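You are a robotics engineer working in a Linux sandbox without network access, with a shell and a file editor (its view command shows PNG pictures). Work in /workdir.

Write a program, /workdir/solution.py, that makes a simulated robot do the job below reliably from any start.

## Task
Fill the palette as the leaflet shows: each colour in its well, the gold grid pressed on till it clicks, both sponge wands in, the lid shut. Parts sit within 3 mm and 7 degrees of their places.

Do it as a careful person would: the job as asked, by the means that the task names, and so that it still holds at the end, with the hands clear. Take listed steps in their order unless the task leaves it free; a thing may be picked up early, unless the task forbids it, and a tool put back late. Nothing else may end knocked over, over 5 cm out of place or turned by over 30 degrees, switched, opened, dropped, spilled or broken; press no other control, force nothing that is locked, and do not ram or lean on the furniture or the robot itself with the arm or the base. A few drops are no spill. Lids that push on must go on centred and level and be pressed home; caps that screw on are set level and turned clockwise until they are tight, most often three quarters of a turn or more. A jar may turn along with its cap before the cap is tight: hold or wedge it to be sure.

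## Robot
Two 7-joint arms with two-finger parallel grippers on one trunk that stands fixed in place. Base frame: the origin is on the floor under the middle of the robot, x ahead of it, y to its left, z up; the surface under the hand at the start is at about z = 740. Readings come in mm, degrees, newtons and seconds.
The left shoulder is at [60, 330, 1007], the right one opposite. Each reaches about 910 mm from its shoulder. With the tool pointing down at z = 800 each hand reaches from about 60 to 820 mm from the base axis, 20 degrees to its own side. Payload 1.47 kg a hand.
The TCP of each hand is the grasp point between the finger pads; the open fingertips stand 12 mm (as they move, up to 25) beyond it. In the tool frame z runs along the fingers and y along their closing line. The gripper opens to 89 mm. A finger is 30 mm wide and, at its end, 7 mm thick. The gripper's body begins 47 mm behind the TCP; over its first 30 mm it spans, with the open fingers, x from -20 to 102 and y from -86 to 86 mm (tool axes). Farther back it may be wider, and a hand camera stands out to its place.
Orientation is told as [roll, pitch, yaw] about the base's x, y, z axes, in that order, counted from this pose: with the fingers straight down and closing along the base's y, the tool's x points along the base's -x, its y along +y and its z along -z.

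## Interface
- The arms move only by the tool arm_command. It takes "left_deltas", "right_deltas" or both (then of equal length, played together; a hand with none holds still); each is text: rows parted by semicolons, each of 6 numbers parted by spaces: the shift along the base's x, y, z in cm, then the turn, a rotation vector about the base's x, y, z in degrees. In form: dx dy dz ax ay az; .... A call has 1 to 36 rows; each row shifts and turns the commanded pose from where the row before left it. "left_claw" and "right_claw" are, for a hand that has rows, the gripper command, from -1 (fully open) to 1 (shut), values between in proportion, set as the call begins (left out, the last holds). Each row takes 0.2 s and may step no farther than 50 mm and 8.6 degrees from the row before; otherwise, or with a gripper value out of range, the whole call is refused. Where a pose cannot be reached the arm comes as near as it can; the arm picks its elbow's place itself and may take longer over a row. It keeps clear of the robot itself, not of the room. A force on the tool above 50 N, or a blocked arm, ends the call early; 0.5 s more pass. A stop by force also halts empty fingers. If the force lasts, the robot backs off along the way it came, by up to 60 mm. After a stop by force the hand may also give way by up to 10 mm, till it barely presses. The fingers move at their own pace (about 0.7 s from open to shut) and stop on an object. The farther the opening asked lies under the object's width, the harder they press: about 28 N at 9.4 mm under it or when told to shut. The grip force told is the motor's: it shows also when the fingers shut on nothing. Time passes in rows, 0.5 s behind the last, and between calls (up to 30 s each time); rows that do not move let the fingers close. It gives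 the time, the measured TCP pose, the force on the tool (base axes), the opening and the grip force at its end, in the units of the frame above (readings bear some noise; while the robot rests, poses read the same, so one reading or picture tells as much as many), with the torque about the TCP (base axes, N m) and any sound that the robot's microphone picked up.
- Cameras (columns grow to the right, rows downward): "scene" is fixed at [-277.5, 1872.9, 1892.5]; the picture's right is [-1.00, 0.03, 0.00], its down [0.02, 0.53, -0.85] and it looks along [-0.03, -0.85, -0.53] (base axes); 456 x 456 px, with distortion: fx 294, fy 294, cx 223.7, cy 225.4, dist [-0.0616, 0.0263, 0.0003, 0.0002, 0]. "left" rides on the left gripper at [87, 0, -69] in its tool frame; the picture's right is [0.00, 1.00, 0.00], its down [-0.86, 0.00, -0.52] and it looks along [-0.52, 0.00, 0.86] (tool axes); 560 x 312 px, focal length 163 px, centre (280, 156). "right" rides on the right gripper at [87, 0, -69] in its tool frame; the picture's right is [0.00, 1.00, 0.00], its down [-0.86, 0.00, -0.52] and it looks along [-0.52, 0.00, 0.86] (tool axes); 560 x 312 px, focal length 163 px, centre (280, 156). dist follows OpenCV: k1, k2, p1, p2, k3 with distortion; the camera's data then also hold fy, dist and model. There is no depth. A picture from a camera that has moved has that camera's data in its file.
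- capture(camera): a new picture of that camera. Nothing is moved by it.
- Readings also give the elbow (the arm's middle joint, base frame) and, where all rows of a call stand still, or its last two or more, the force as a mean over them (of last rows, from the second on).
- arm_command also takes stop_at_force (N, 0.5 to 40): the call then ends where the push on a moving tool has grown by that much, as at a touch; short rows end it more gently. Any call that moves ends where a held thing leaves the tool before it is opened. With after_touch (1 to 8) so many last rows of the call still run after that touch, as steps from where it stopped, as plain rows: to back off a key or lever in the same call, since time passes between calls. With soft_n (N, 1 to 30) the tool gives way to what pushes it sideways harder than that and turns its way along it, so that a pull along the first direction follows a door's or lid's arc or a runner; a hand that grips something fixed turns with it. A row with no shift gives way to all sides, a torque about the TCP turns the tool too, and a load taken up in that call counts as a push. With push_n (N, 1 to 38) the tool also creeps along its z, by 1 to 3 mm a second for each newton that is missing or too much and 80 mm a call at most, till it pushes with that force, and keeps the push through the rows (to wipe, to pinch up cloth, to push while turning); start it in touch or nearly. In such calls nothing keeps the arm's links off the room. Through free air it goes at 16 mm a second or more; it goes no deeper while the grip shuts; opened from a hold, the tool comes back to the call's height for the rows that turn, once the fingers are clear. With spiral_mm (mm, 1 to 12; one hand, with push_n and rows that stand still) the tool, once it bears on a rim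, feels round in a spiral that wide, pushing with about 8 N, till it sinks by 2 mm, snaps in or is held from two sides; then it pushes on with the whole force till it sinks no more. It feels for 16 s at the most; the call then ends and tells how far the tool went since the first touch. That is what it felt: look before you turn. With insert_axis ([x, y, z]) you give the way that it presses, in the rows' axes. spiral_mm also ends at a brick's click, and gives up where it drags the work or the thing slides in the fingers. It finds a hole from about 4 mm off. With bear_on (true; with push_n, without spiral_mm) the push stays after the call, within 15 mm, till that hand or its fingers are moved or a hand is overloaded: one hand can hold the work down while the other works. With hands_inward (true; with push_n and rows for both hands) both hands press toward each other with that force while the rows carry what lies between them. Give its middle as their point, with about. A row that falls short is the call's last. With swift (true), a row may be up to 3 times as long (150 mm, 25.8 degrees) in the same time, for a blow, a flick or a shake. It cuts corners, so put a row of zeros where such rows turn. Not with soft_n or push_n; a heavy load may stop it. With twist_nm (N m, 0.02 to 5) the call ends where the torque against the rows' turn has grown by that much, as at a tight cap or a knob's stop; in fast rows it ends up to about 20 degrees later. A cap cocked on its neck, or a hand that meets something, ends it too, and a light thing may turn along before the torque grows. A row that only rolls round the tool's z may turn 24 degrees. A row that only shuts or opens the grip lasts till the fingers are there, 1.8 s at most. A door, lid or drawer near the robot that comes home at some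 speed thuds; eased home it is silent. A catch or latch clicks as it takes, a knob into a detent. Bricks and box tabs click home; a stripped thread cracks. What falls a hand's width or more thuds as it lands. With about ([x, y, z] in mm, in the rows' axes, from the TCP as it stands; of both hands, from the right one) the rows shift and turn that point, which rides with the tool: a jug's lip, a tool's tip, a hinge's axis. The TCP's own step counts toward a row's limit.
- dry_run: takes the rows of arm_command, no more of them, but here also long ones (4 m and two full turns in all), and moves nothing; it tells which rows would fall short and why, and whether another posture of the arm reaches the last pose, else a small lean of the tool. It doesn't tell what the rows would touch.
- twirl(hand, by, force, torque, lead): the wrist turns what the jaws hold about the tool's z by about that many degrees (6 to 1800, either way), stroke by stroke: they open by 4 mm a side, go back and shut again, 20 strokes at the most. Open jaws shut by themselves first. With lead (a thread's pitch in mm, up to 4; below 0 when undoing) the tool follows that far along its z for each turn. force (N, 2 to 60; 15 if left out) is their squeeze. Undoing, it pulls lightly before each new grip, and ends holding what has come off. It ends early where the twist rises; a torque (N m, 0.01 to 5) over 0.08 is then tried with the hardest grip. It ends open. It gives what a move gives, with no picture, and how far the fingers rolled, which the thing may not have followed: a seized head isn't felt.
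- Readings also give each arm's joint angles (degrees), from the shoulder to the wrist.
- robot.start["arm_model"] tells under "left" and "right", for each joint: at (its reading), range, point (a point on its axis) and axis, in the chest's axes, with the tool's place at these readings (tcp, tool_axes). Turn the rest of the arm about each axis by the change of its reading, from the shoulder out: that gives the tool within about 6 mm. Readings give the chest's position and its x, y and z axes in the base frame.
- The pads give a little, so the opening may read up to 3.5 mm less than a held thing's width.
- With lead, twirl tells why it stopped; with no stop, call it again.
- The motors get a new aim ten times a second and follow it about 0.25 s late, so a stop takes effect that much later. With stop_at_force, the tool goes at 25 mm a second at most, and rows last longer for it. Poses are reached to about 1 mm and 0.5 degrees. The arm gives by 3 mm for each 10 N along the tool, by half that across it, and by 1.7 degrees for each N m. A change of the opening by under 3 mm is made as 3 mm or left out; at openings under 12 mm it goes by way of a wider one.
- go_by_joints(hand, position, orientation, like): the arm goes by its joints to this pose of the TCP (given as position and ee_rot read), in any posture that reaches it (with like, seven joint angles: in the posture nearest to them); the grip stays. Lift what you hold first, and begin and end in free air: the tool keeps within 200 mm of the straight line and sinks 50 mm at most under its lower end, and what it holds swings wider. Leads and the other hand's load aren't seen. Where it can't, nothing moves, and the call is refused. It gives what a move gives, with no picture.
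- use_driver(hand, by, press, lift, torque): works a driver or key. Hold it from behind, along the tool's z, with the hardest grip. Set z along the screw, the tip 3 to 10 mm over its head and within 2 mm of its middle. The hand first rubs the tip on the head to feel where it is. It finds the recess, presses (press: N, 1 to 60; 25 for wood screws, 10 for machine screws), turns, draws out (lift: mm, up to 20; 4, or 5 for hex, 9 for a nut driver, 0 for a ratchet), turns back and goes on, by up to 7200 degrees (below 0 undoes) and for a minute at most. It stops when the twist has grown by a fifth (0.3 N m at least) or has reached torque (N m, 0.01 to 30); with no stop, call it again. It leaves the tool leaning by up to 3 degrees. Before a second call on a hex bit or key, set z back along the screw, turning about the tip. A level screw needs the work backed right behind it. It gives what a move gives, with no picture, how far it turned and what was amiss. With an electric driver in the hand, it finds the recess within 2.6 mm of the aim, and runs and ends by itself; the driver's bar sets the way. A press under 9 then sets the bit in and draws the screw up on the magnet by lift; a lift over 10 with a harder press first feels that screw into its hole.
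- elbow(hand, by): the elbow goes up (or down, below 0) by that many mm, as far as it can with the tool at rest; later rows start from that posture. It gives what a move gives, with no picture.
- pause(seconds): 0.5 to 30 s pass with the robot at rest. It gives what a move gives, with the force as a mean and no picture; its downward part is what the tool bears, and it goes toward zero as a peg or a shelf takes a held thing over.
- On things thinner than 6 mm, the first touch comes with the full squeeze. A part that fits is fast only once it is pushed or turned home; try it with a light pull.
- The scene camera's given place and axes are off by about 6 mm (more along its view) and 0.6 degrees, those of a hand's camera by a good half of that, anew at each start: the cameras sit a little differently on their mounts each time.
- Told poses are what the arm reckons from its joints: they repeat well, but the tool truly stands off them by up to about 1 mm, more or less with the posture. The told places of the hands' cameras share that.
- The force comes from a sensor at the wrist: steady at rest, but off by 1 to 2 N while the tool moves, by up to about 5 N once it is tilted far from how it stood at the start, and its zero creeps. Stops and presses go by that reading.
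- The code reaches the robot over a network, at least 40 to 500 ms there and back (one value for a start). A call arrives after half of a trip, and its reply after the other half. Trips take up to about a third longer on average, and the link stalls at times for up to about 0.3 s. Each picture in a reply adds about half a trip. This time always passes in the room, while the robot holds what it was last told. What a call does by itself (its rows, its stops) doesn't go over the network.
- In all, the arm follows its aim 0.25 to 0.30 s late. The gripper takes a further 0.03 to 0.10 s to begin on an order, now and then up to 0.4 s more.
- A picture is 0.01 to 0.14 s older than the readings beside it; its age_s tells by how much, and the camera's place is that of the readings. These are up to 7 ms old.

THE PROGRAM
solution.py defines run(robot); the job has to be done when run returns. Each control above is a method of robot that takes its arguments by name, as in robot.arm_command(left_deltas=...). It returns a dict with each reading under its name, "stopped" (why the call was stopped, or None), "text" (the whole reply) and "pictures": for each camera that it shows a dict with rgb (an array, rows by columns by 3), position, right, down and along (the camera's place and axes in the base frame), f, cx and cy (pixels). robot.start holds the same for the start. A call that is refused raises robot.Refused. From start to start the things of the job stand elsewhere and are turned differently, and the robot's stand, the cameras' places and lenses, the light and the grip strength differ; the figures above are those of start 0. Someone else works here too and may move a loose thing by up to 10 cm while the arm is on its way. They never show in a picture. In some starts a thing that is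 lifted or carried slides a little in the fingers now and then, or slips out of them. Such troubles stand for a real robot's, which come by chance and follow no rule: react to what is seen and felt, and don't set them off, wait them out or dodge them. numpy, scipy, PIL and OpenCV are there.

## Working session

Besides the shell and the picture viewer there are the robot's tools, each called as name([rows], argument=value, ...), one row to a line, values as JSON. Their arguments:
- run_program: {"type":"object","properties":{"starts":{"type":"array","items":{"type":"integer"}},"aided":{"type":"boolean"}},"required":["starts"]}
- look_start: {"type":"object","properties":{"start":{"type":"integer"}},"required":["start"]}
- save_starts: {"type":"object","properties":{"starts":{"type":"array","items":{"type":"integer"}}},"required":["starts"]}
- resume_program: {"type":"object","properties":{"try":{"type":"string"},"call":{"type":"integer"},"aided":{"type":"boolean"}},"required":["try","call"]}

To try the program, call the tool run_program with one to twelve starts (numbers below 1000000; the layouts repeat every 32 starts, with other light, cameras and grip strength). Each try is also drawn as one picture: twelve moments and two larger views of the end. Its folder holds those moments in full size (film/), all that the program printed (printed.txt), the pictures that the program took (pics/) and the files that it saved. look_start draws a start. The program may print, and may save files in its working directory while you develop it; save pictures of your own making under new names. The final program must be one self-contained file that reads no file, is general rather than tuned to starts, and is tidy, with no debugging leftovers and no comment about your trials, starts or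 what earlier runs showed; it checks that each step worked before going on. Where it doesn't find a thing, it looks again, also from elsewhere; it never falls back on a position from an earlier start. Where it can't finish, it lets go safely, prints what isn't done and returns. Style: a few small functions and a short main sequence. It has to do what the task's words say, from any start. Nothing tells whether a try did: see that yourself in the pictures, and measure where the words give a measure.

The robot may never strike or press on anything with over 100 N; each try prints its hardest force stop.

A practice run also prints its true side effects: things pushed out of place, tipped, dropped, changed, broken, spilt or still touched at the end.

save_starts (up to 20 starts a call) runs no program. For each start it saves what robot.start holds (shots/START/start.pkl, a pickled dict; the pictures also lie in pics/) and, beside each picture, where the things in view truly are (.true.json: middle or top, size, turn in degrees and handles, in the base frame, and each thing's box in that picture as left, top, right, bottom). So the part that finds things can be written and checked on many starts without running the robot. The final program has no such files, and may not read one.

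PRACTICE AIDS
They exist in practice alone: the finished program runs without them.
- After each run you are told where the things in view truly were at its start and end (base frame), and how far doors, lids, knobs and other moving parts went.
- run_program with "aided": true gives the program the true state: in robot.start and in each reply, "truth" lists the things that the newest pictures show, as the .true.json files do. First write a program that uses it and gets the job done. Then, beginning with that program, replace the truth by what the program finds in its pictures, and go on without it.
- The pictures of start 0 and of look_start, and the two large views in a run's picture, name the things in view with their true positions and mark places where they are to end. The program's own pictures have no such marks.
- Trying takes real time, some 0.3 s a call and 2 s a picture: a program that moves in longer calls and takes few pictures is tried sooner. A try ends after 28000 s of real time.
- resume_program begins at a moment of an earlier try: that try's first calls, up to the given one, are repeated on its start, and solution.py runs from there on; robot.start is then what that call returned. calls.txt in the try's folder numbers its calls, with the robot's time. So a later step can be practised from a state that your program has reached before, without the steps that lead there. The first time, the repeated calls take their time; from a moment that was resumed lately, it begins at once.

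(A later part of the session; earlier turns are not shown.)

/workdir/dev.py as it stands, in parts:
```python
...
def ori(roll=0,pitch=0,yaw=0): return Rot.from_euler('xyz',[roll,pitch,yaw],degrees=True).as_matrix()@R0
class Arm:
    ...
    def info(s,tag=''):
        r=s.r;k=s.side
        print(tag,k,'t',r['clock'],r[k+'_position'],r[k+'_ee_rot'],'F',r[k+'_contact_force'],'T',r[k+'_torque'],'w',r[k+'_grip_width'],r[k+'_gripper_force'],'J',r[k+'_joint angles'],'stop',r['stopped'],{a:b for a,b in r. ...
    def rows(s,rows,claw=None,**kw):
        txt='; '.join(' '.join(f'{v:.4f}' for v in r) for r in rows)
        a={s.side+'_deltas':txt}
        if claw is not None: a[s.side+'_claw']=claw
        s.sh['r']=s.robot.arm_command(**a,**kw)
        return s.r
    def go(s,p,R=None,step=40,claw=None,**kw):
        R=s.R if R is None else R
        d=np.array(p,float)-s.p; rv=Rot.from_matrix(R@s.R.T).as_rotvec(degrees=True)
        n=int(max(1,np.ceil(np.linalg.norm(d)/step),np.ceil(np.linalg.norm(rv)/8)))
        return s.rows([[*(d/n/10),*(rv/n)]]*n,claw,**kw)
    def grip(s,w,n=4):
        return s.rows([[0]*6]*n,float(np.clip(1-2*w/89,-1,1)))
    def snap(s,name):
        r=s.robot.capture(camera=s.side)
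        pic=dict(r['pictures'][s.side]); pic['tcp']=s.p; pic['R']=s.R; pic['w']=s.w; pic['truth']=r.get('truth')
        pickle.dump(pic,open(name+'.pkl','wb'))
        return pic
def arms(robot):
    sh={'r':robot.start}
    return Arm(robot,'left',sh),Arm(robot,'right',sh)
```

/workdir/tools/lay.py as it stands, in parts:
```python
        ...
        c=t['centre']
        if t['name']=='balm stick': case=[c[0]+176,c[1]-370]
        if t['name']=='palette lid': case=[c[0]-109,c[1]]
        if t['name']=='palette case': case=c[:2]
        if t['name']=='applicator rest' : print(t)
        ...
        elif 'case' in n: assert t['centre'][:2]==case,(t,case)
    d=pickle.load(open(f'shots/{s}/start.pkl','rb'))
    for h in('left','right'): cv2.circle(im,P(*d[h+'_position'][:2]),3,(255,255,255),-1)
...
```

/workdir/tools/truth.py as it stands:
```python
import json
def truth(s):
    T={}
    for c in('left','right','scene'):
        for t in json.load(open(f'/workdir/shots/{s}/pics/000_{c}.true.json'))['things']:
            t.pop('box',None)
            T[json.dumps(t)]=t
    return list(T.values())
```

```bash
cd /workdir; ls -R runs/004_start0; head -c 2500 runs/004_start0/printed.txt | cut -c1-600; cat runs/004_start0/calls.txt | cut -c1-200 | head -30; ls
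```

```text
runs/004_start0:
a.pkl
b.pkl
c.pkl
calls.txt
d.pkl
e.pkl
f.pkl
film
film.png
g.pkl
h.pkl
i.pkl
pics
printed.txt
solution.py

runs/004_start0/film:
00_0s.png
01_5s.png
02_5s.png
03_11s.png
04_17s.png
05_17s.png
06_22s.png
07_22s.png
08_28s.png
09_29s.png
10_29s.png
11_29s.png

runs/004_start0/pics:
000_left.json
000_left.png
000_right.json
000_right.png
000_scene.json
000_scene.png
004_right.json
004_right.png
006_right.json
006_right.png
008_right.json
008_right.png
011_right.json
011_right.png
014_right.json
014_right.png
017_right.json
017_right.png
019_right.json
019_right.png
023_right.json
023_right.png
026_left.json
026_left.png
027_scene.json
027_scene.png
/workdir/runs/004_start0
[{'name': 'cream colour pan', 'centre': [543.0, -204.0, 744.0], 'size': [28.0, 28.0, 8.0], 'yaw': 132.0, 'tilt': 0, 'foot_top_z': [740.0, 748.0]}, {'name': 'yellow colour pan', 'centre': [450.0, -238.0, 744.0], 'size': [28.0, 28.0, 8.0], 'yaw': -135.0, 'tilt': 0, 'foot_top_z': [740.0, 748.0]}, {'name': 'orange colour pan', 'centre': [578.0, -284.0, 744.0], 'size': [28.0, 28.0, 8.0], 'yaw': 174.0, 'tilt': 0, 'foot_top_z': [740.0, 748.0]}, {'name': 'pink colour pan', 'centre': [484.0, -108.0, 744.0], 'size': [28.0, 28.0, 8.0], 'yaw': -43.0, 'tilt': 0, 'foot_top_z': [740.0, 748.0]}, {'name': 'red
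 left t 1.9 [399.8, 330.3, 1029.6] [-0.2, -0.1, 0.0] F [0.0, -0.2, -0.2] T [0.03, 0.01, 0.02] w 88.8 0.1 J [16.9, -28.2, -13.9, 132.4, -6.6, 75.1, -173.7] stop None {}
clock: 1.9
l
1 1.9 s arm_command
2 5.1 s arm_command
3 5.4 s capture
4 7.7 s arm_command
5 8.0 s capture
6 9.4 s arm_command
7 9.6 s capture
8 11.0 s arm_command
9 11.3 s capture
10 13.2 s arm_command
11 15.3 s arm_command
12 15.6 s capture
13 17.2 s arm_command
14 17.5 s capture
15 19.8 s arm_command
16 20.2 s capture
17 22.4 s arm_command
18 24.8 s arm_command
19 25.1 s capture
20 28.0 s arm_command
21 28.2 s capture
22 28.7 s capture
__pycache__
dev.py
pics
runs
shots
solution.py
start0
tools
view
```

View /workdir/runs/004_start0/film.png

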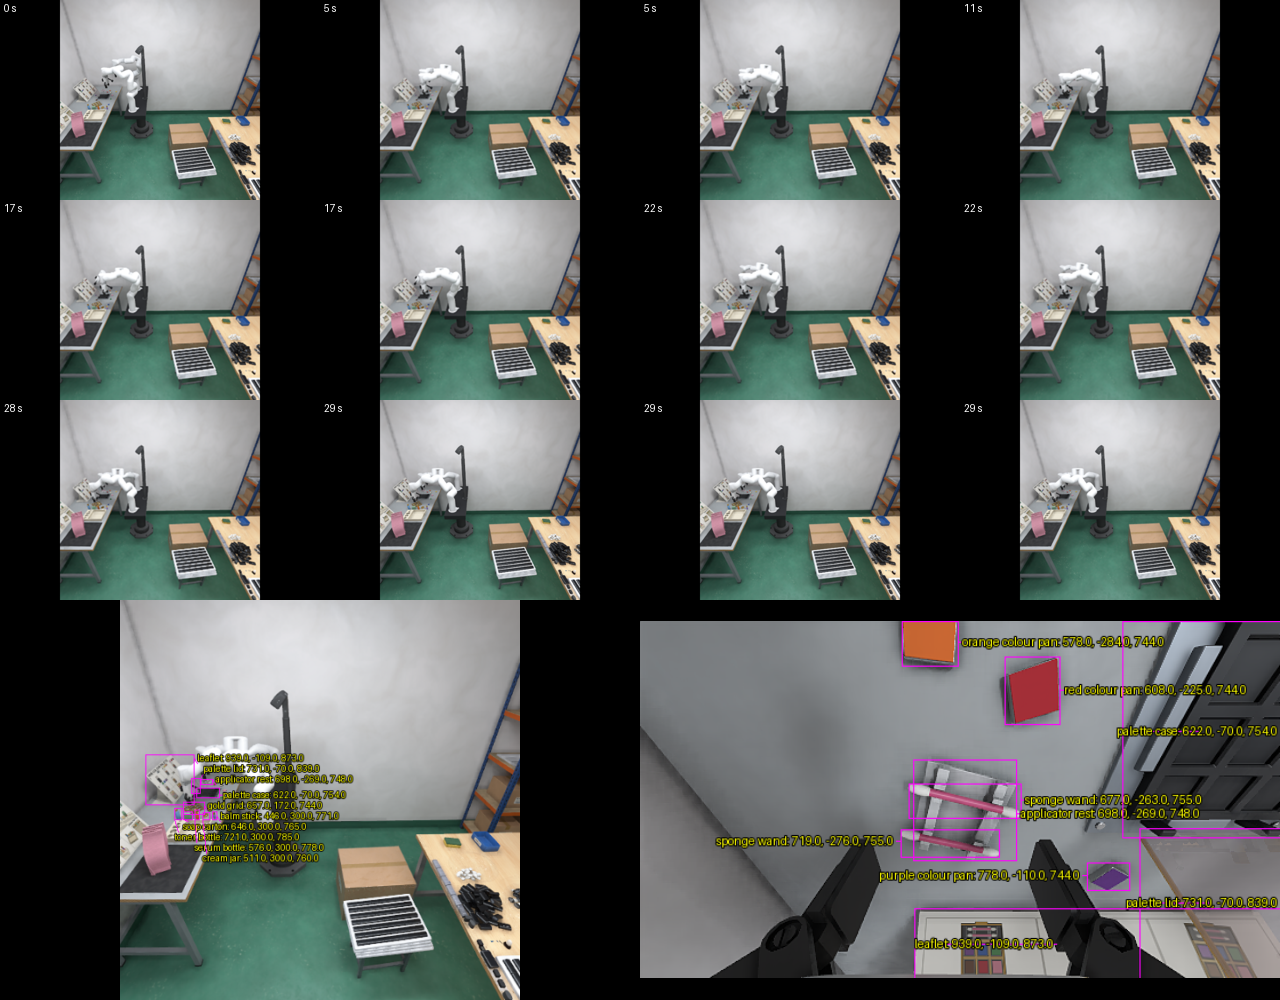

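```bash
cd /workdir; cat > tools/show.py <<'E'
import sys,pickle,cv2,numpy as np
# show.py out scale cols files...
out,sc,cols=sys.argv[1],float(sys.argv[2]),int(sys.argv[3])
ims=[]
for f in sys.argv[4:]:
    im=pickle.load(open(f,'rb'))['rgb'][...,::-1] if f.endswith('pkl') else cv2.imread(f)
    im=cv2.resize(np.ascontiguousarray(im[::-1,::-1]),None,fx=sc,fy=sc,interpolation=cv2.INTER_CUBIC)
    cv2.putText(im,f.split('/')[-1],(5,20),0,0.6,(0,255,255),1)
    ims.append(im)
while len(ims)%cols: ims.append(ims[0]*0)
cv2.imwrite(out,np.vstack([np.hstack(ims[i:i+cols]) for i in range(0,len(ims),cols)]))
E
cd runs/004_start0; python3 ../../tools/show.py ../../view/a.png 3 1 b.pkl c.pkl;  python3 ../../tools/show.py ../../view/b.png 3 1 e.pkl g.pkl; python3 ../../tools/show.py ../../view/c.png 3 1 h.pkl i.pkl; sed -n 3,30p printed.txt | cut -c1-300
```

```text
 left t 1.9 [399.8, 330.3, 1029.6] [-0.2, -0.1, 0.0] F [0.0, -0.2, -0.2] T [0.03, 0.01, 0.02] w 88.8 0.1 J [16.9, -28.2, -13.9, 132.4, -6.6, 75.1, -173.7] stop None {}
clock: 1.9
left_position: [399.8, 330.3, 1029.6]
left_ee_rot: [-0.2, -0.1, 0.0]
left_contact_force: [0.0, -0.2, -0.2]
left_torque: [0.03, 0.01, 0.02]
left_grip_width: 88.8
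left_gripper_force: 0.1
left_joint angles: [16.9, -28.2, -13.9, 132.4, -6.6, 75.1, -173.7]
left_elbow: [-25.9, 369.0, 1289.1]
right_position: [410.2, -295.4, 1040.1]
right_ee_rot: [0.1, -0.1, 0.0]
right_contact_force: [-0.1, -0.3, 0.1]
right_torque: [0.05, -0.02, 0.0]
right_grip_width: 88.8
right_gripper_force: 0.1
right_joint angles: [-47.6, -35.4, 40.8, 127.9, 22.7, 81.1, 163.8]
right_elbow: [-7.0, -204.8, 1269.1]
left joints allow a turn about the tool's z of: [70.0, -360.0]
chest position: [0.0, -0.2, 1006.9]
chest axes: [[1.0, 0.0, -0.0001], [0.0, 1.0, 0.0001], [0.0001, -0.0001, 1.0]]
dict_keys(['stopped', 'text', 'clock', 'left_position', 'left_ee_rot', 'left_contact_force', 'left_torque', 'left_grip_width', 'left_gripper_force', 'left_joint angles', 'left_elbow', 'right_position', 'right_ee_rot', 'right_contact_force', 'right_torque', 'right_grip_width', 'right_gripper_force', 
 right t 5.1 [561.8, -69.8, 949.4] [0.1, -0.2, 0.0] F [-0.3, -0.1, -0.1] T [0.02, -0.04, 0.0] w 88.8 0.0 J [-95.8, -54.0, 94.0, 91.7, 54.1, 85.5, 175.1] stop None {}
 right t 7.7 [601.9, -69.4, 860.0] [-0.1, 0.1, 0.1] F [0.0, -0.2, 0.3] T [0.02, 0.0, 0.0] w 88.8 0.0 J [-105.0, -61.9, 103.5, 87.8, 60.8, 79.3, 173.3] stop None {}
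 right t 9.4 [602.2, -70.6, 810.6] [-0.1, 0.1, 0.0] F [-0.3, -0.2, -0.1] T [0.02, -0.04, 0.0] w 88.8 0.0 J [-105.6, -65.5, 106.8, 89.7, 64.3, 75.0, 171.9] stop None {}
 right t 11.0 [541.8, -69.9, 799.8] [0.2, -0.2, -0.1] F [-0.4, -0.5, -0.3] T [0.04, -0.04, 0.0] w 88.8 0.0 J [-93.1, -62.7, 104.4, 104.8, 66.0, 70.5, 169.7] stop None {}
 right t 13.2 [542.1, -70.0, 960.0] [-0.3, 0.1, -0.1] F [0.0, -0.1, -0.5] T [0.02, 0.01, 0.0] w 88.8 0.0 J [-91.4, -52.9, 91.1, 94.8, 52.8, 86.4, 175.5] stop None {}
 right t 15.3 [681.7, -190.2, 980.0] [0.4, -39.8, -0.2] F [-0.5, 0.2, -0.4] T [0.0, -0.07, -0.04] w 88.8 0.2 J [-94.3, -55.9, 92.4, 111.0, 79.1, 40.5, 147.9] stop None {}
```

View /workdir/view/a.png

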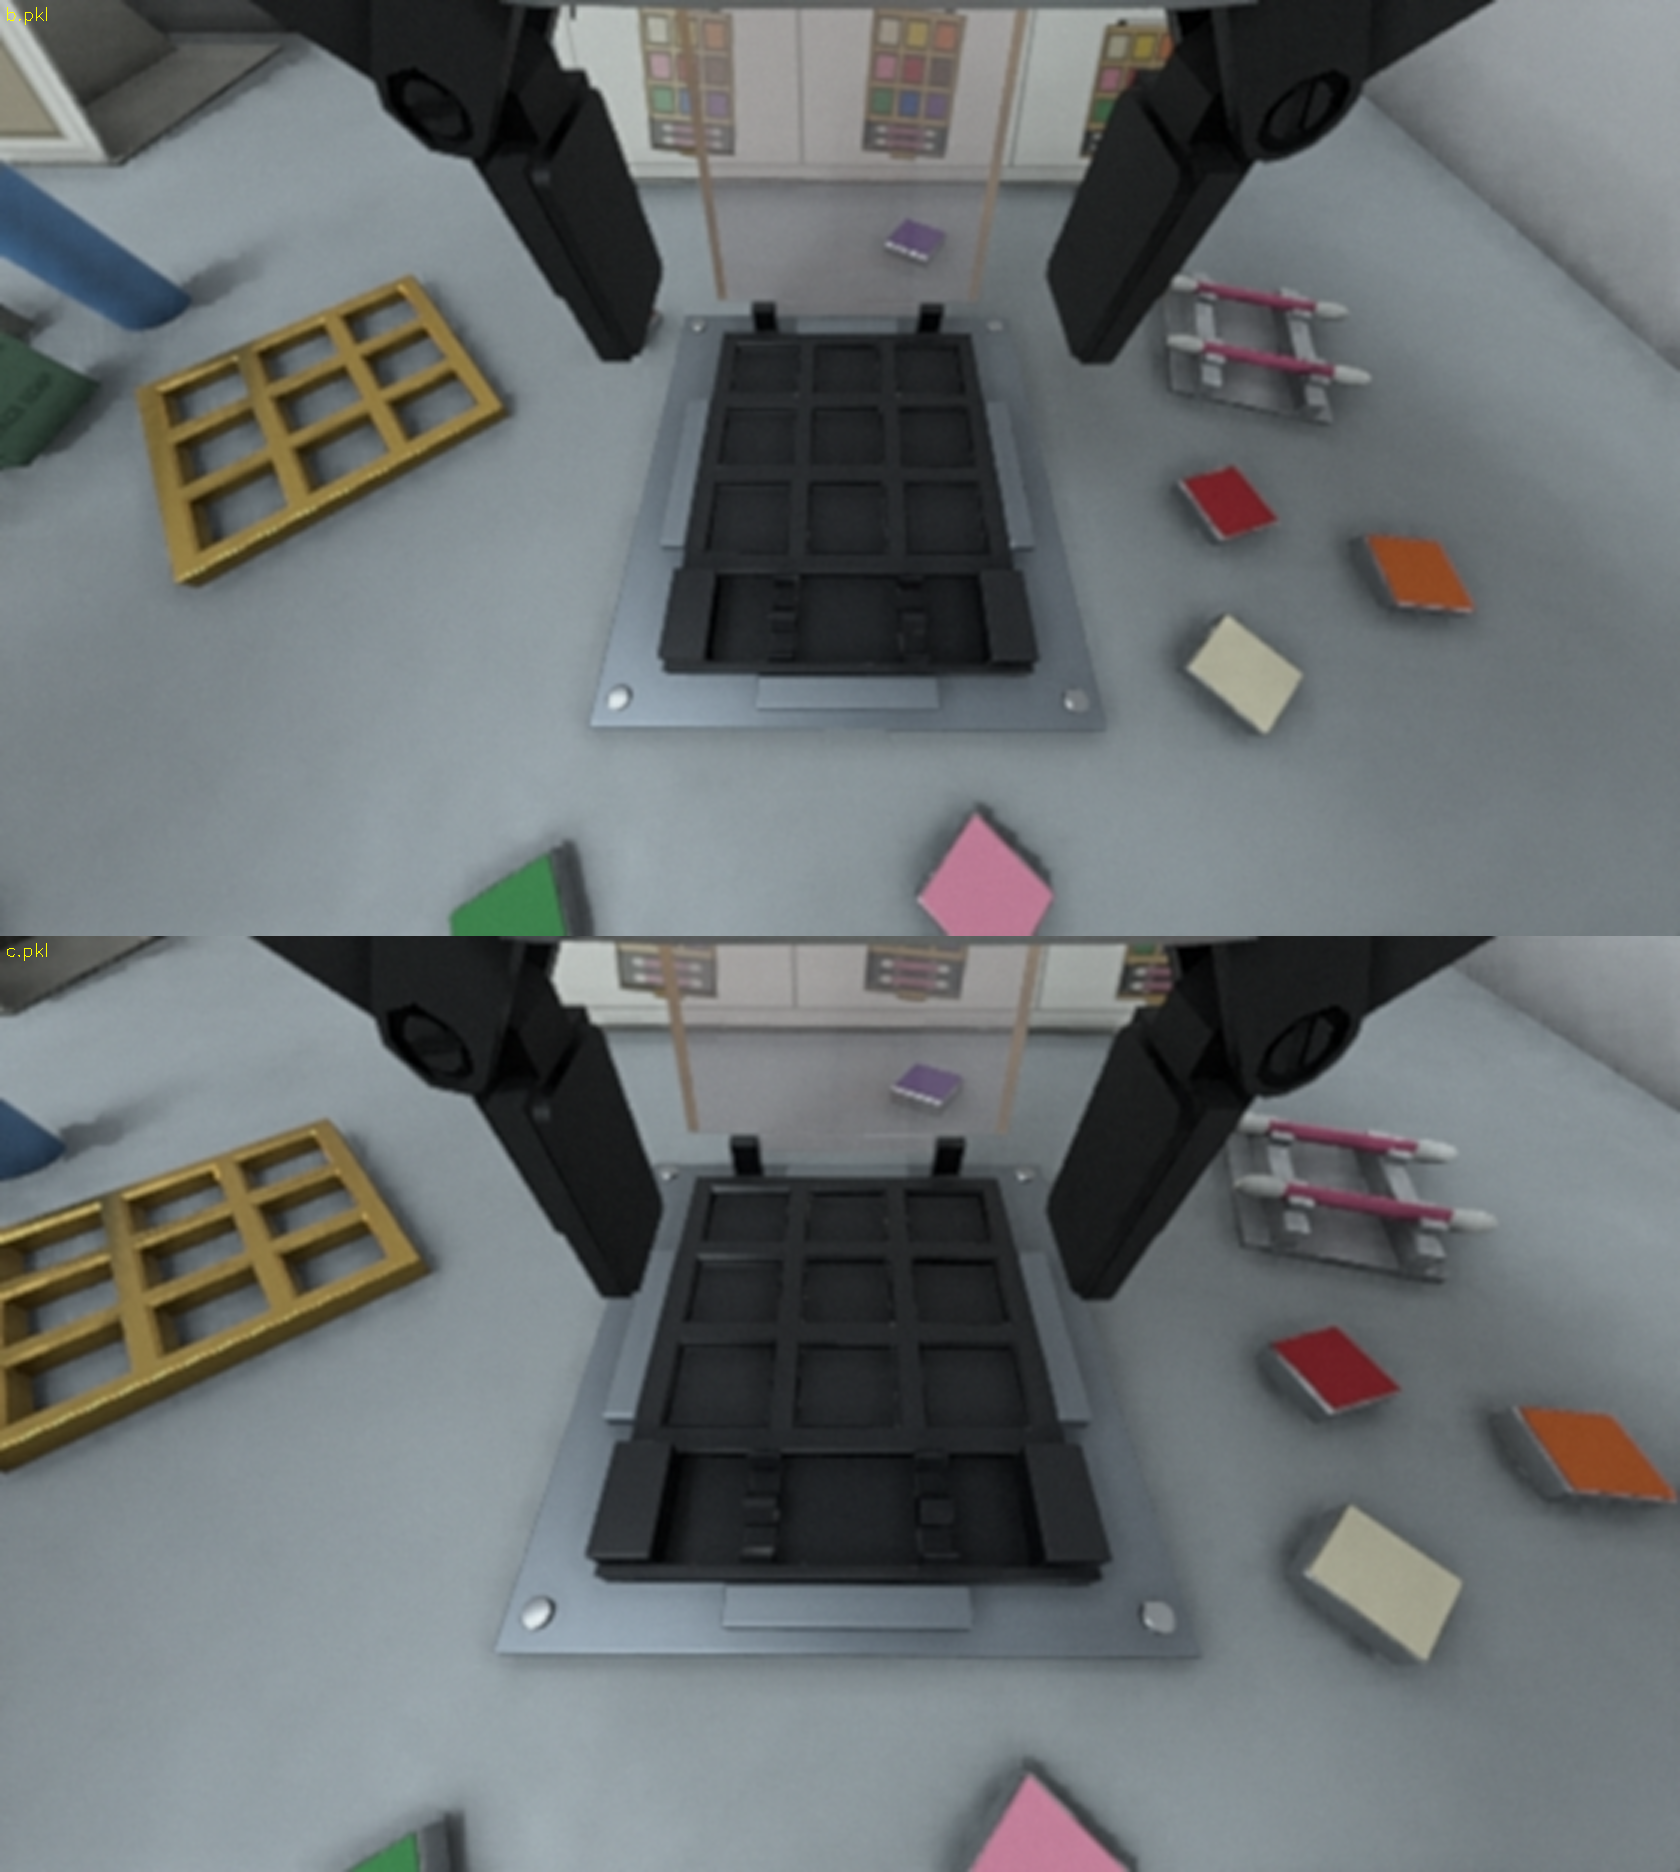

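View /workdir/view/b.png

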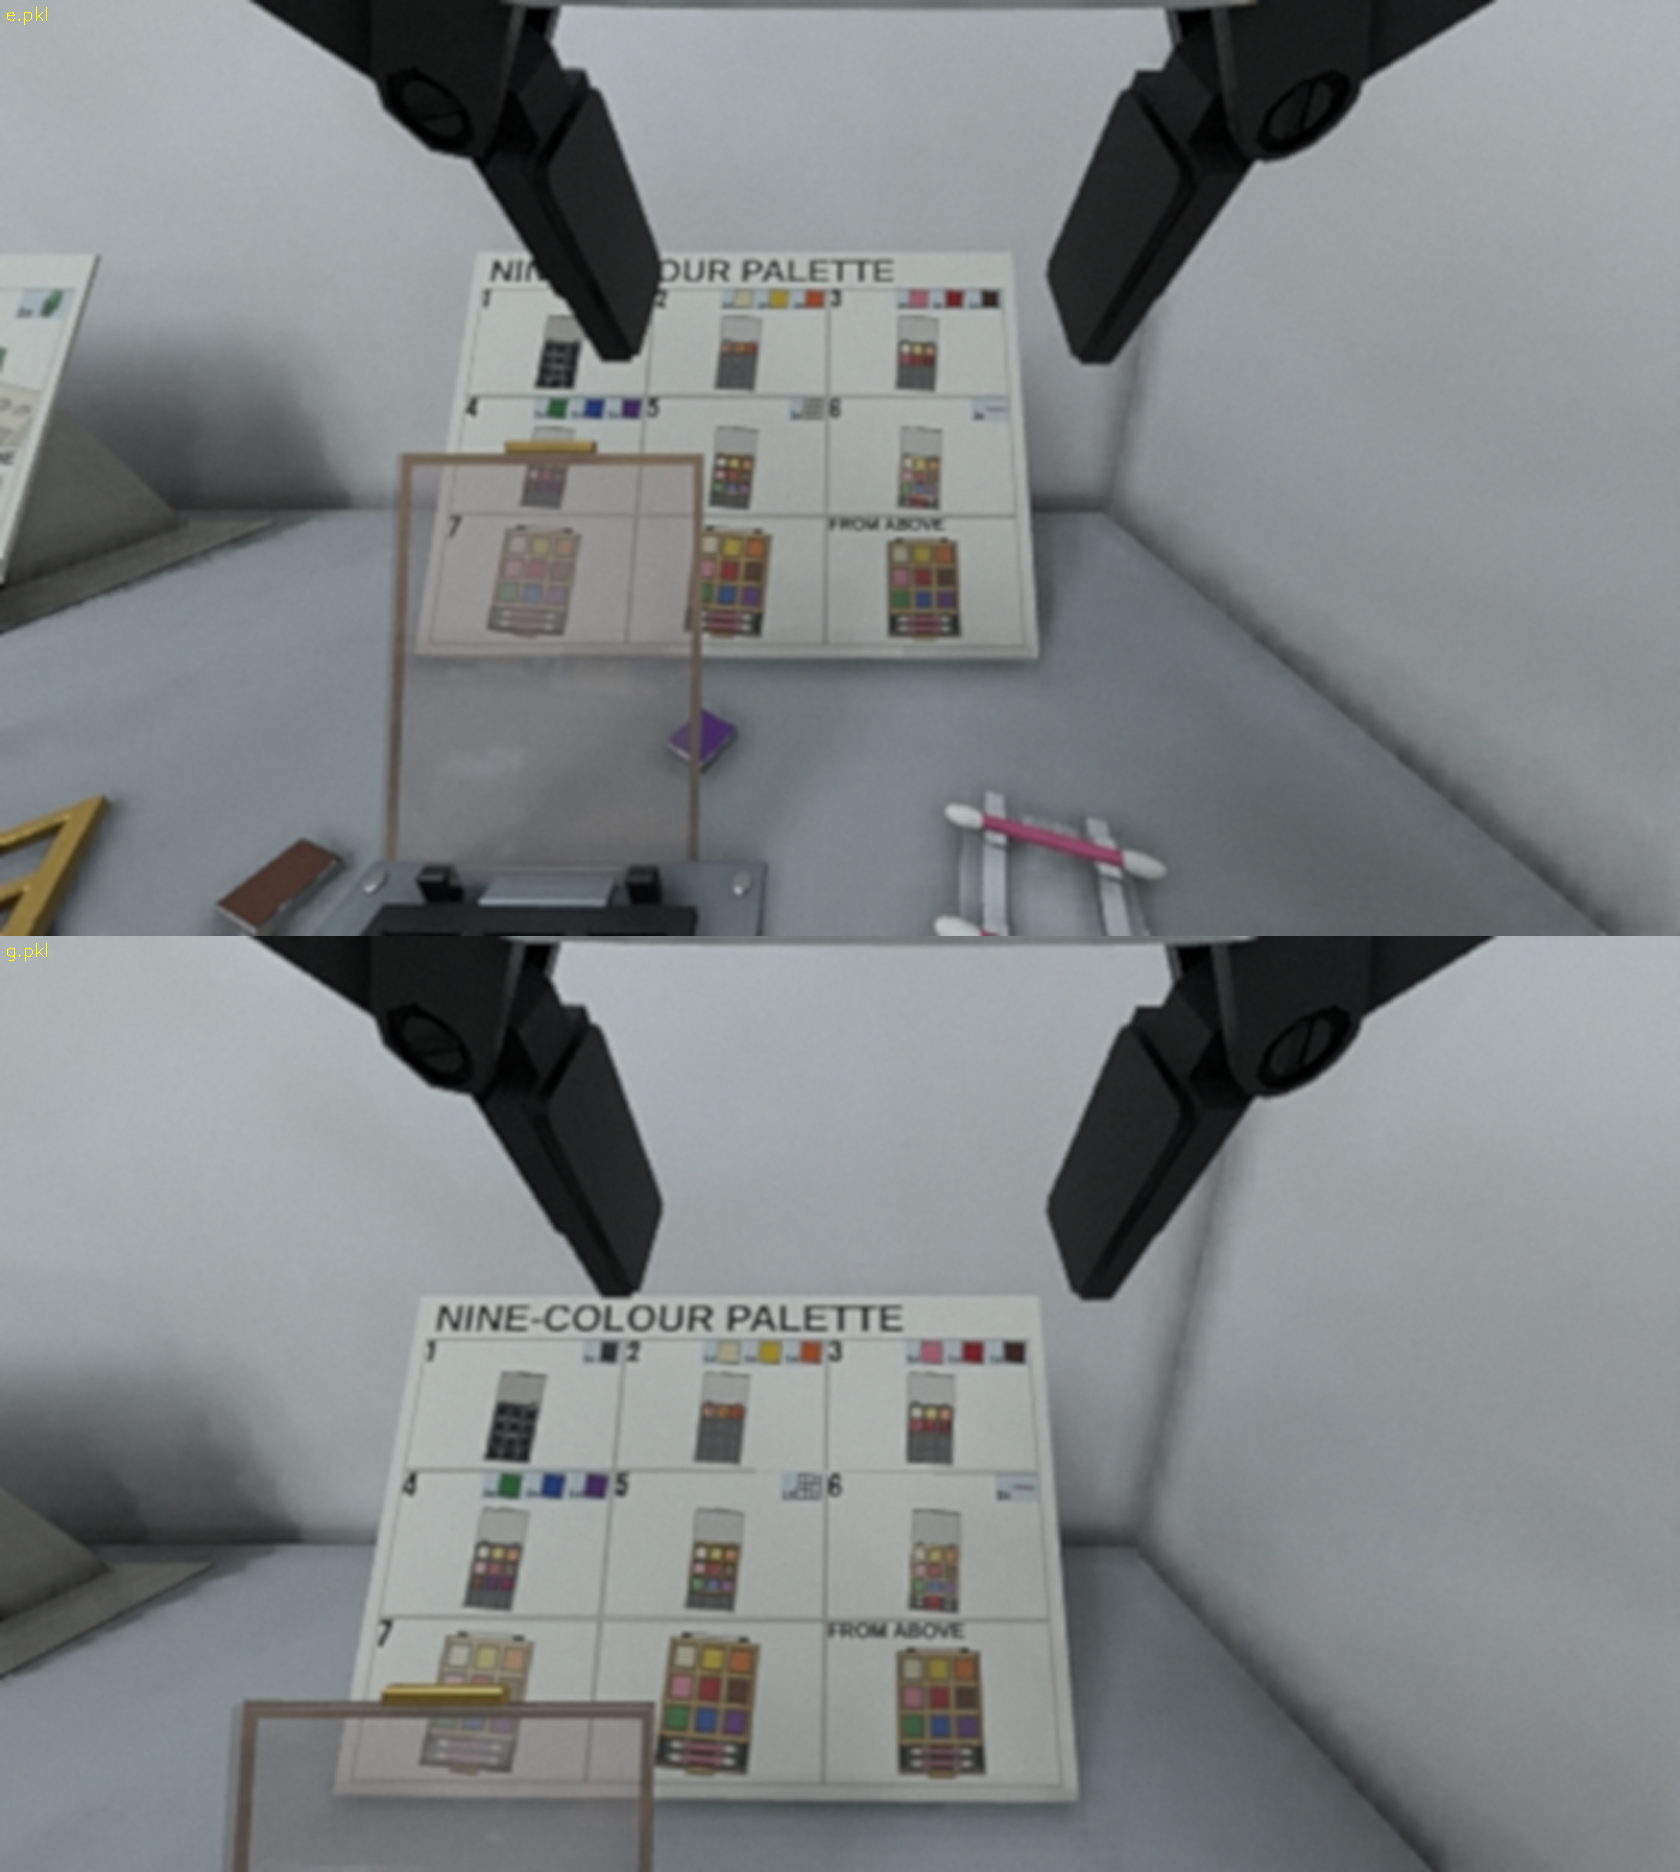

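View /workdir/view/c.png

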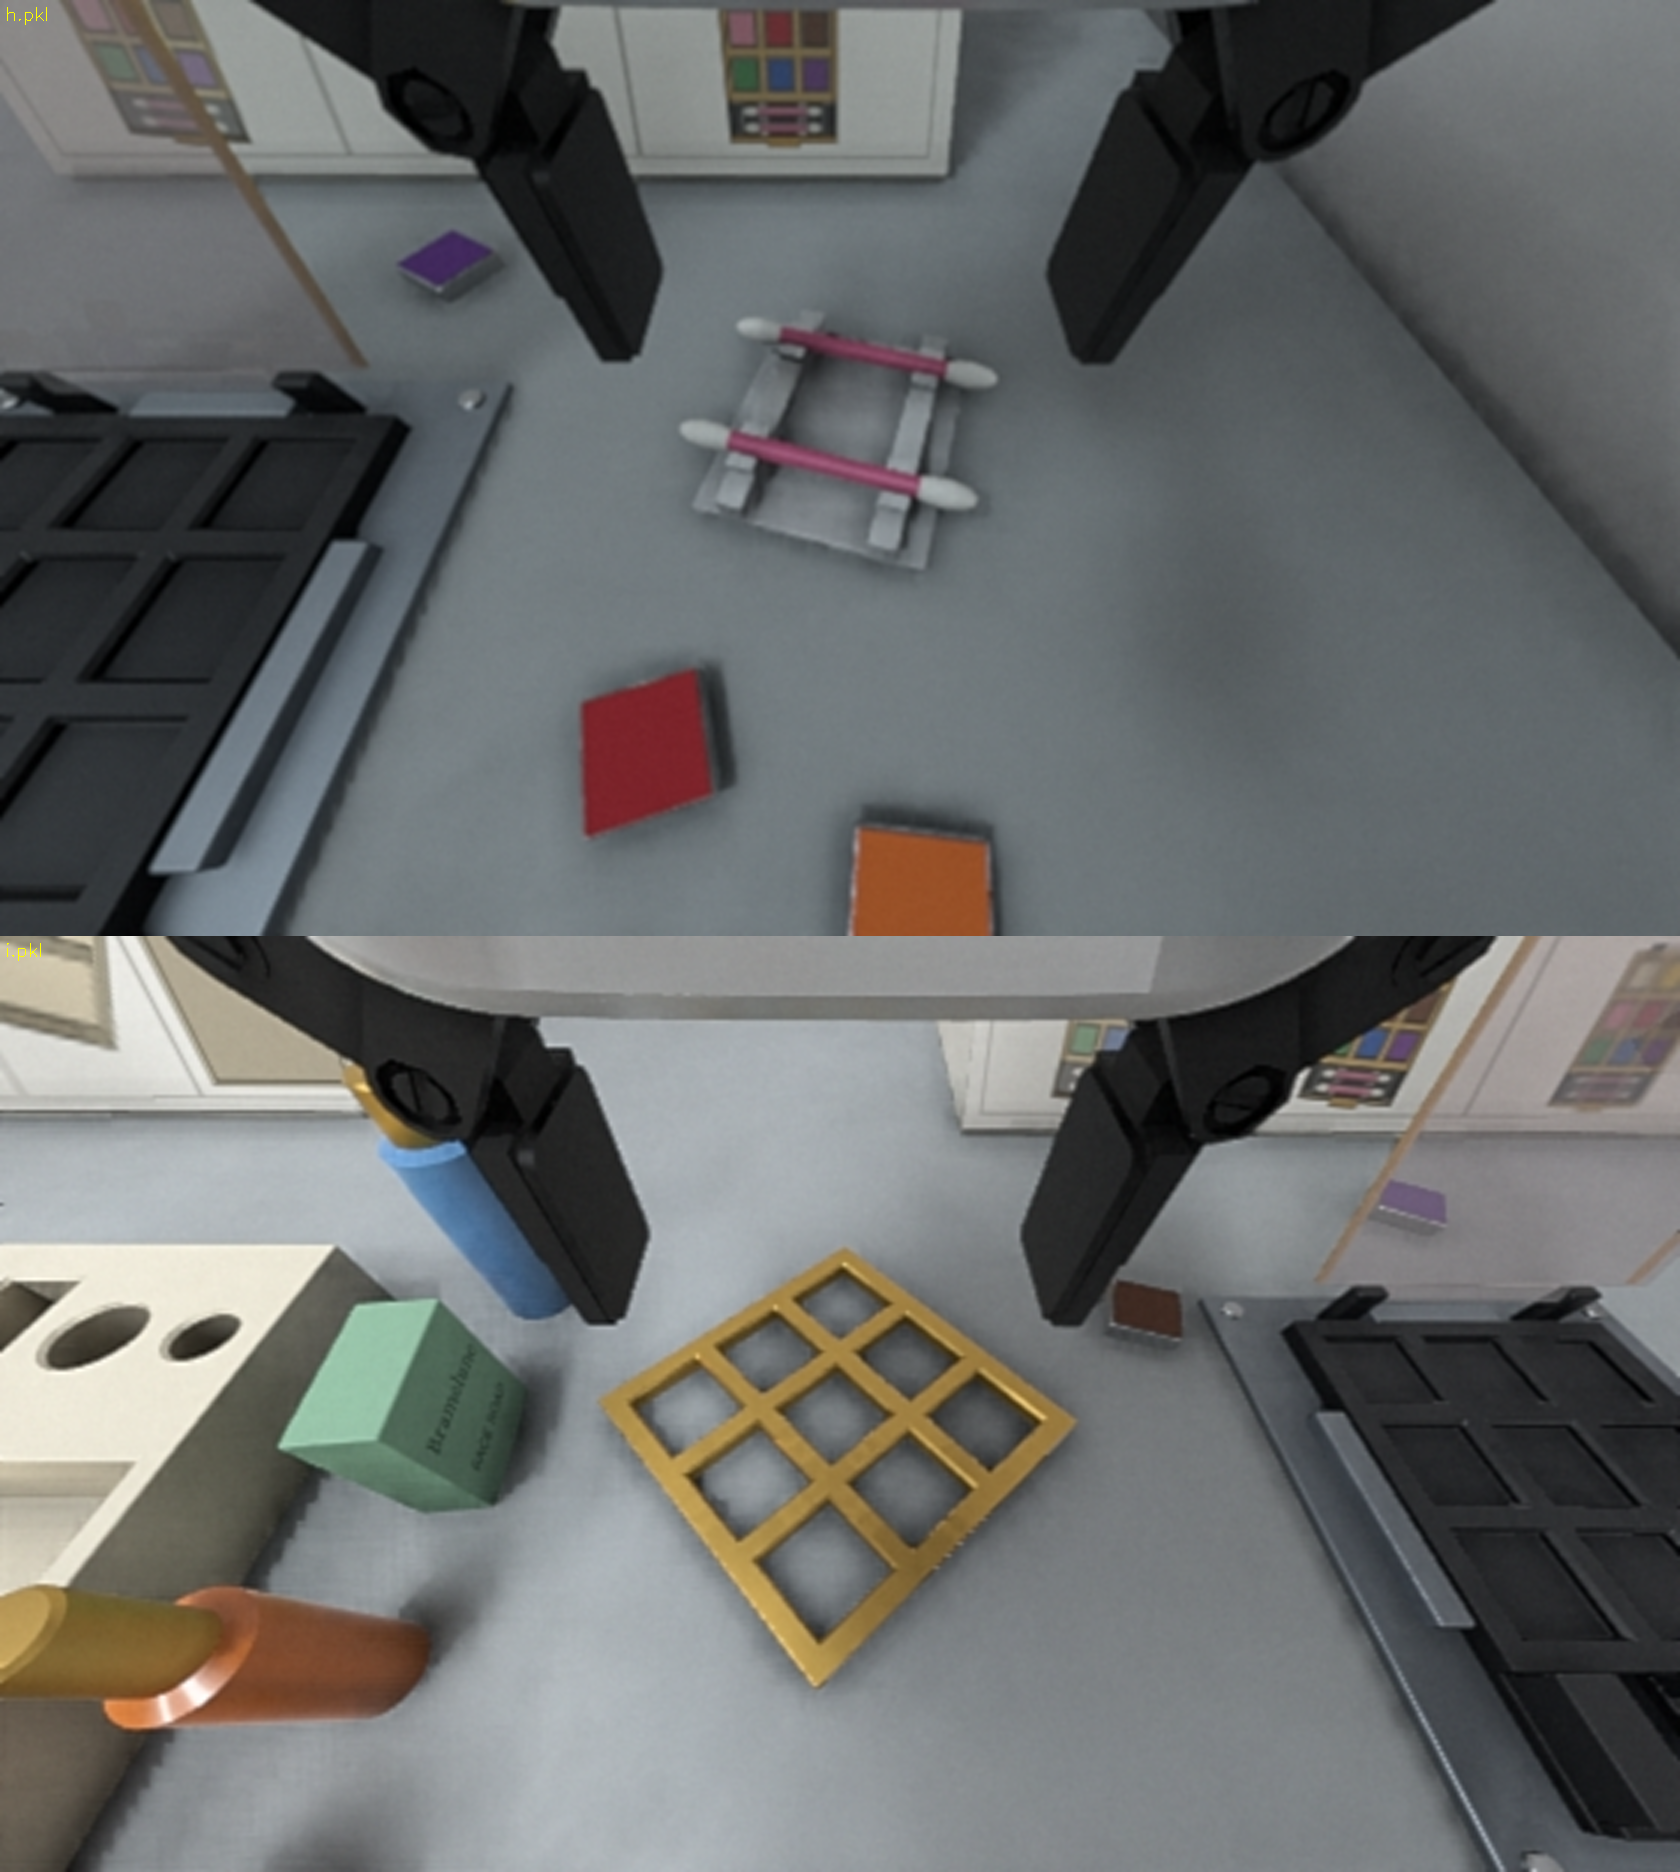

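```bash
cd /workdir; cat > tools/geo.py <<'E'
import numpy as np,cv2,pickle
def project(pic,P):
    d=np.asarray(P,float)-pic['position']
    z=d@pic['along']
    return np.stack([pic['cx']+pic['f']*(d@pic['right'])/z,pic['cy']+pic['f']*(d@pic['down'])/z],-1)
def ray(pic,u,v):
    return pic['along']+(u-pic['cx'])/pic['f']*pic['right']+(v-pic['cy'])/pic['f']*pic['down']
def hit(pic,u,v,z):
    r=ray(pic,u,v); return pic['position']+r*(z-pic['position'][2])/r[2]
def rect(pic,o,a,b,na,nb):
    j,i=np.meshgrid(np.arange(na),np.arange(nb))
    P=np.array(o,float)+j[...,None]*np.array(a,float)+i[...,None]*np.array(b,float)
    uv=project(pic,P).astype(np.float32)-0.5
    return cv2.remap(pic['rgb'],uv[...,0],uv[...,1],cv2.INTER_CUBIC)
def load(f): return pickle.load(open(f,'rb'))
E
python3 - <<'E'
import sys; sys.path.insert(0,'tools')
from geo import *
from truth import *
e=load('runs/004_start0/e.pkl');g=load('runs/004_start0/g.pkl')
def tri(obs):
    A=np.zeros((3,3));b=np.zeros(3)
    for pic,(u,v) in obs:
        r=ray(pic,560-u/3,312-v/3);r/=np.linalg.norm(r);M=np.eye(3)-np.outer(r,r);A+=M;b+=M@pic['position']
    return np.linalg.solve(A,b)
for a,b in[((478,252),(421,1296)),((1011,252),(1039,1297)),((1038,657),(1077,1800)),((416,653),(334,1793)),((401,455),(246,1703)),((702,455),(654,1703))]:
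    print(tri([(e,a),(g,(b[0],b[1]-936))]).round(1))
ims=[]
for s in range(32):
    T=truth(s)
    for t in T:
        c=t['centre']
        if t['name']=='balm stick': case=[c[0]+176,c[1]-370]
        if t['name']=='palette lid': case=[c[0]-109,c[1]]
        if t['name']=='palette case': case=c[:2]
    d=load(f'shots/{s}/start.pkl')
    r=[]
    for cam in('left','right'):
        up=np.array([np.sin(np.radians(20)),0,np.cos(np.radians(20))])
        r.append(rect(d['pictures'][cam],np.array([case[0]+270,case[1]+200,745])+up*120,[0,-1.2,0],-up*1.2,420,110))
    im=np.vstack(r); cv2.putText(im,str(s),(3,15),0,.5,(255,0,0),2); ims.append(im)
cv2.imwrite('view/a.png',np.vstack([np.hstack(ims[i:i+4]) for i in range(0,32,4)])[...,::-1])
E
```

```text
[ 981.8   90.7 1014.1]
[ 977.8 -320.3 1012. ]
[ 838.1 -320.2  751.1]
[842.5  99.  752.7]
[759.  -11.8 918.9]
[ 758.5 -133.2  918.7]
```

View /workdir/view/a.png

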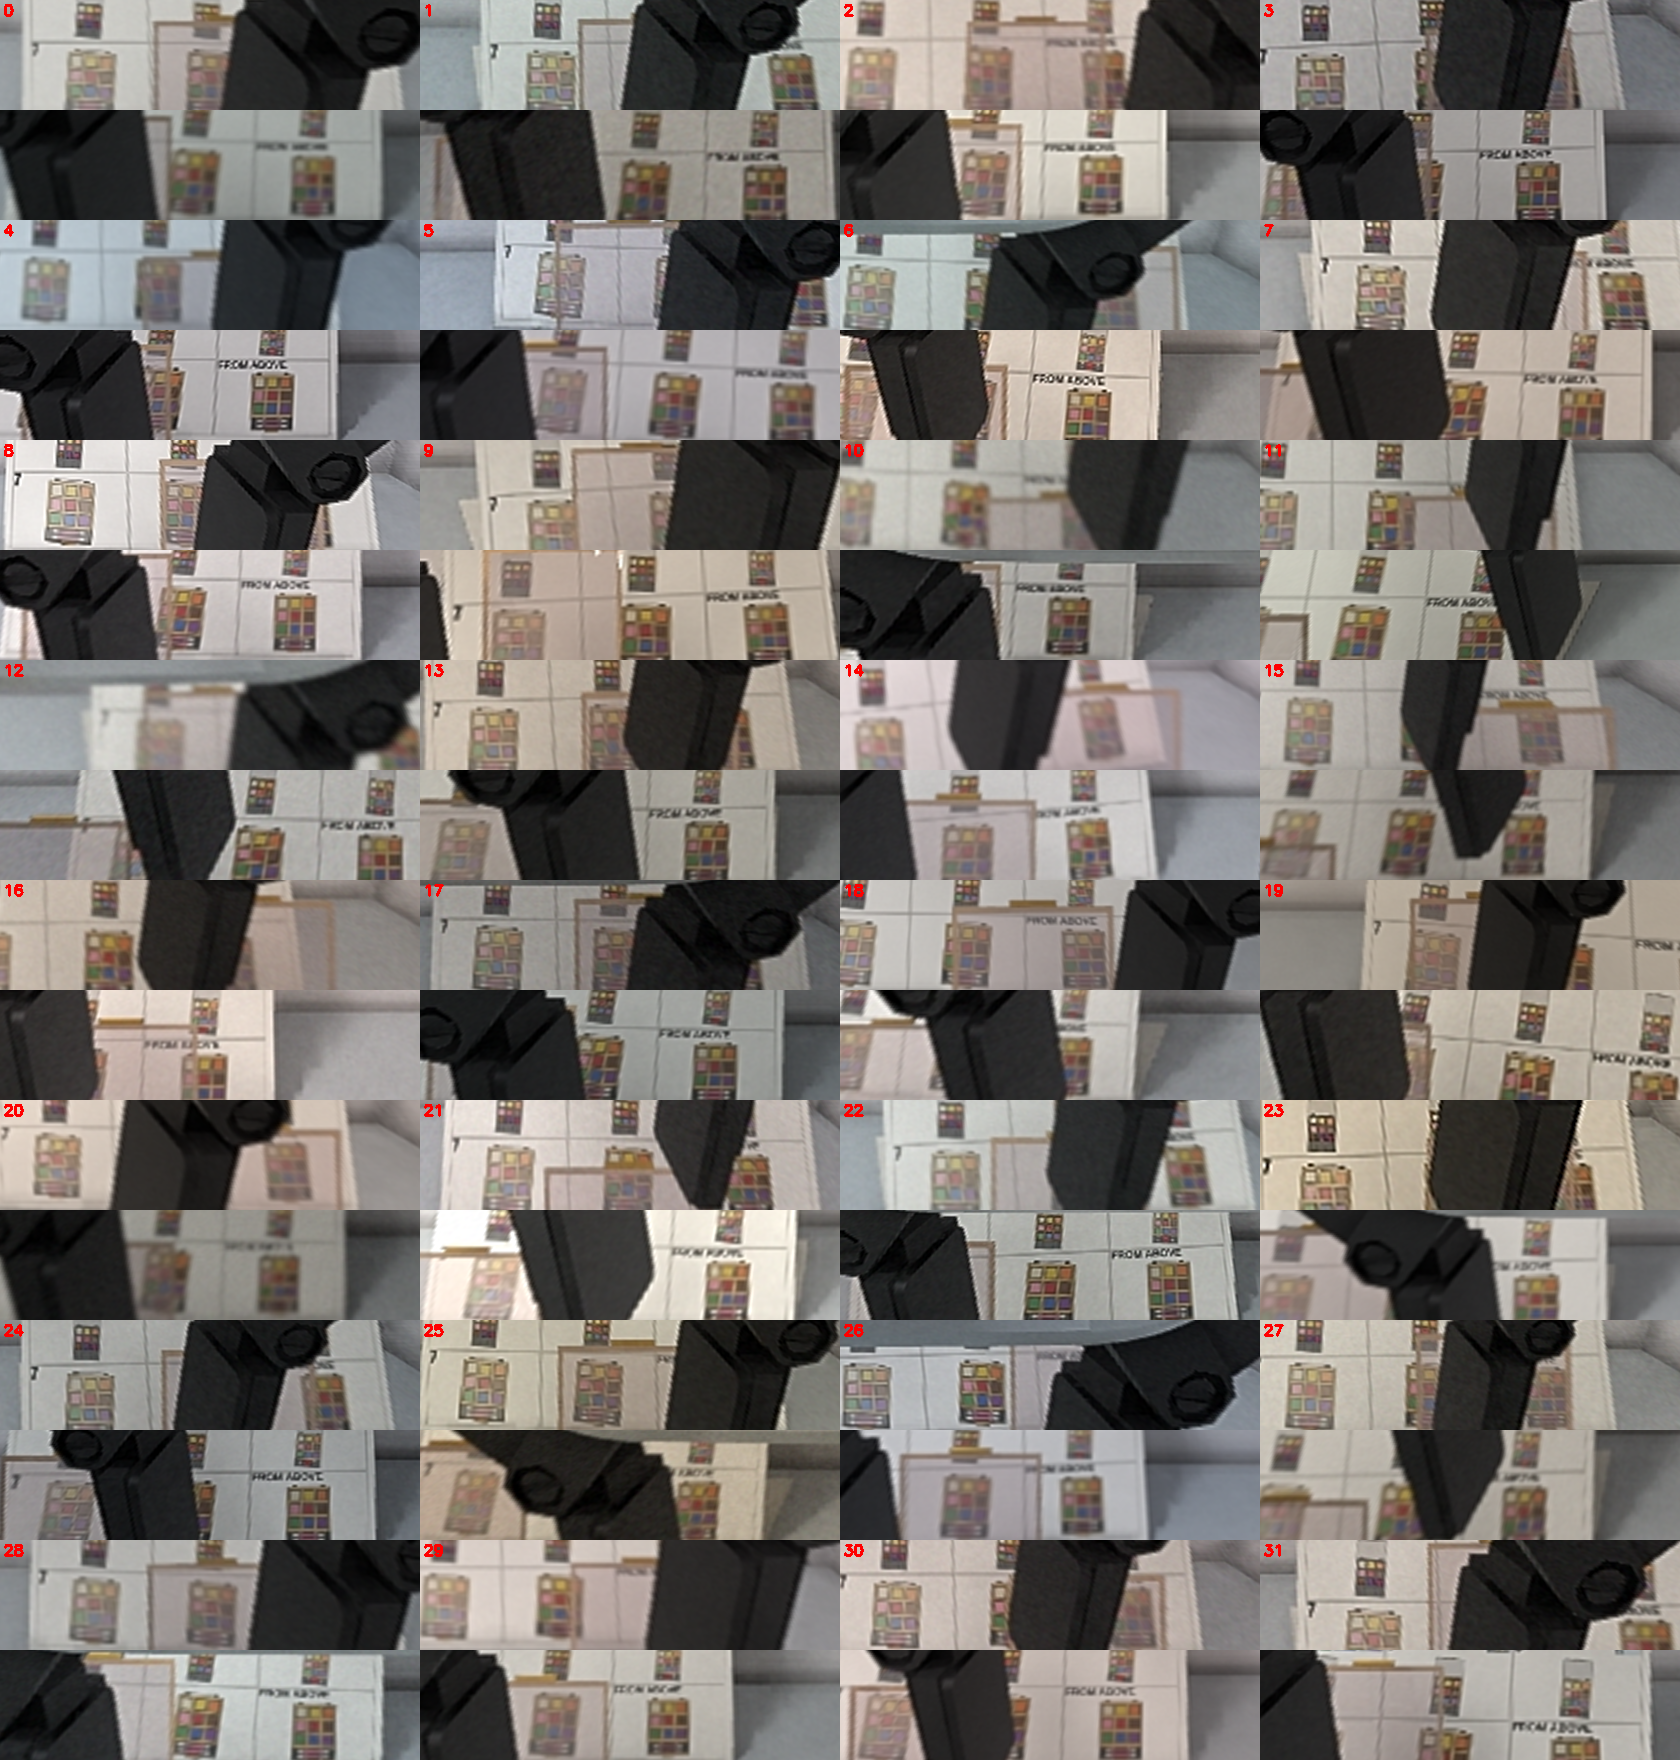

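```bash
cd /workdir; cat > solution.py <<'E'
import sys,time,os; sys.path.insert(0,'/workdir')
from dev import *
def run(robot):
    L,R=arms(robot)
    L.go([420,100,900],ori()); L.info()
    R.go([420,-200,960],ori(0,-59,90)); R.info(); 
    def both(n):
        p=R.snap(n); p['other']=(L.p,L.R,L.w); pickle.dump(p,open(n+'.pkl','wb')); L.info(n)
    both('side')
    L.go([420,100,900],ori(0,0,-90)); both('front89')
    L.grip(45); both('front45')
    L.grip(28); both('front28')
    L.grip(0); both('front0')
    R.go([420,-100,840],ori(0,-59,90)); R.info(); both('near0')
    L.grip(28); both('near28')
    L.go([420,100,900],ori(0,0,0)); both('nearside')
    R.go([420,-250,1000],ori()); 
    L.go([400,330,1030],ori());
    # tip heights
    for w in (89,60,45,36,28,16,8,0):
        R.grip(w,5)
        R.go([400,-330,772],ori()); 
        R.go([400,-330,745],ori(),step=1.5,stop_at_force=3); R.info(f'w{w}')
        R.rows([[0]*6]*3); R.info('   rest')
        R.go(R.p+[0,0,10],ori())
    R.go([400,-330,850],ori())
    c=np.array([622,-70,0])
    R.go(c+[0,0,850],ori())
    for d in ([18,0],[18,19],[18,38],[-20,0],[-60,0],[-60,55]):
        R.go(c+[*d,795],ori());R.go(c+[*d,765],ori(),step=1.5,stop_at_force=3); R.info(f'{d}')
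        R.rows([[0]*6]*3); R.info('   rest')
        R.go(c+[*d,800],ori())
E
```

```text
(no output)
```

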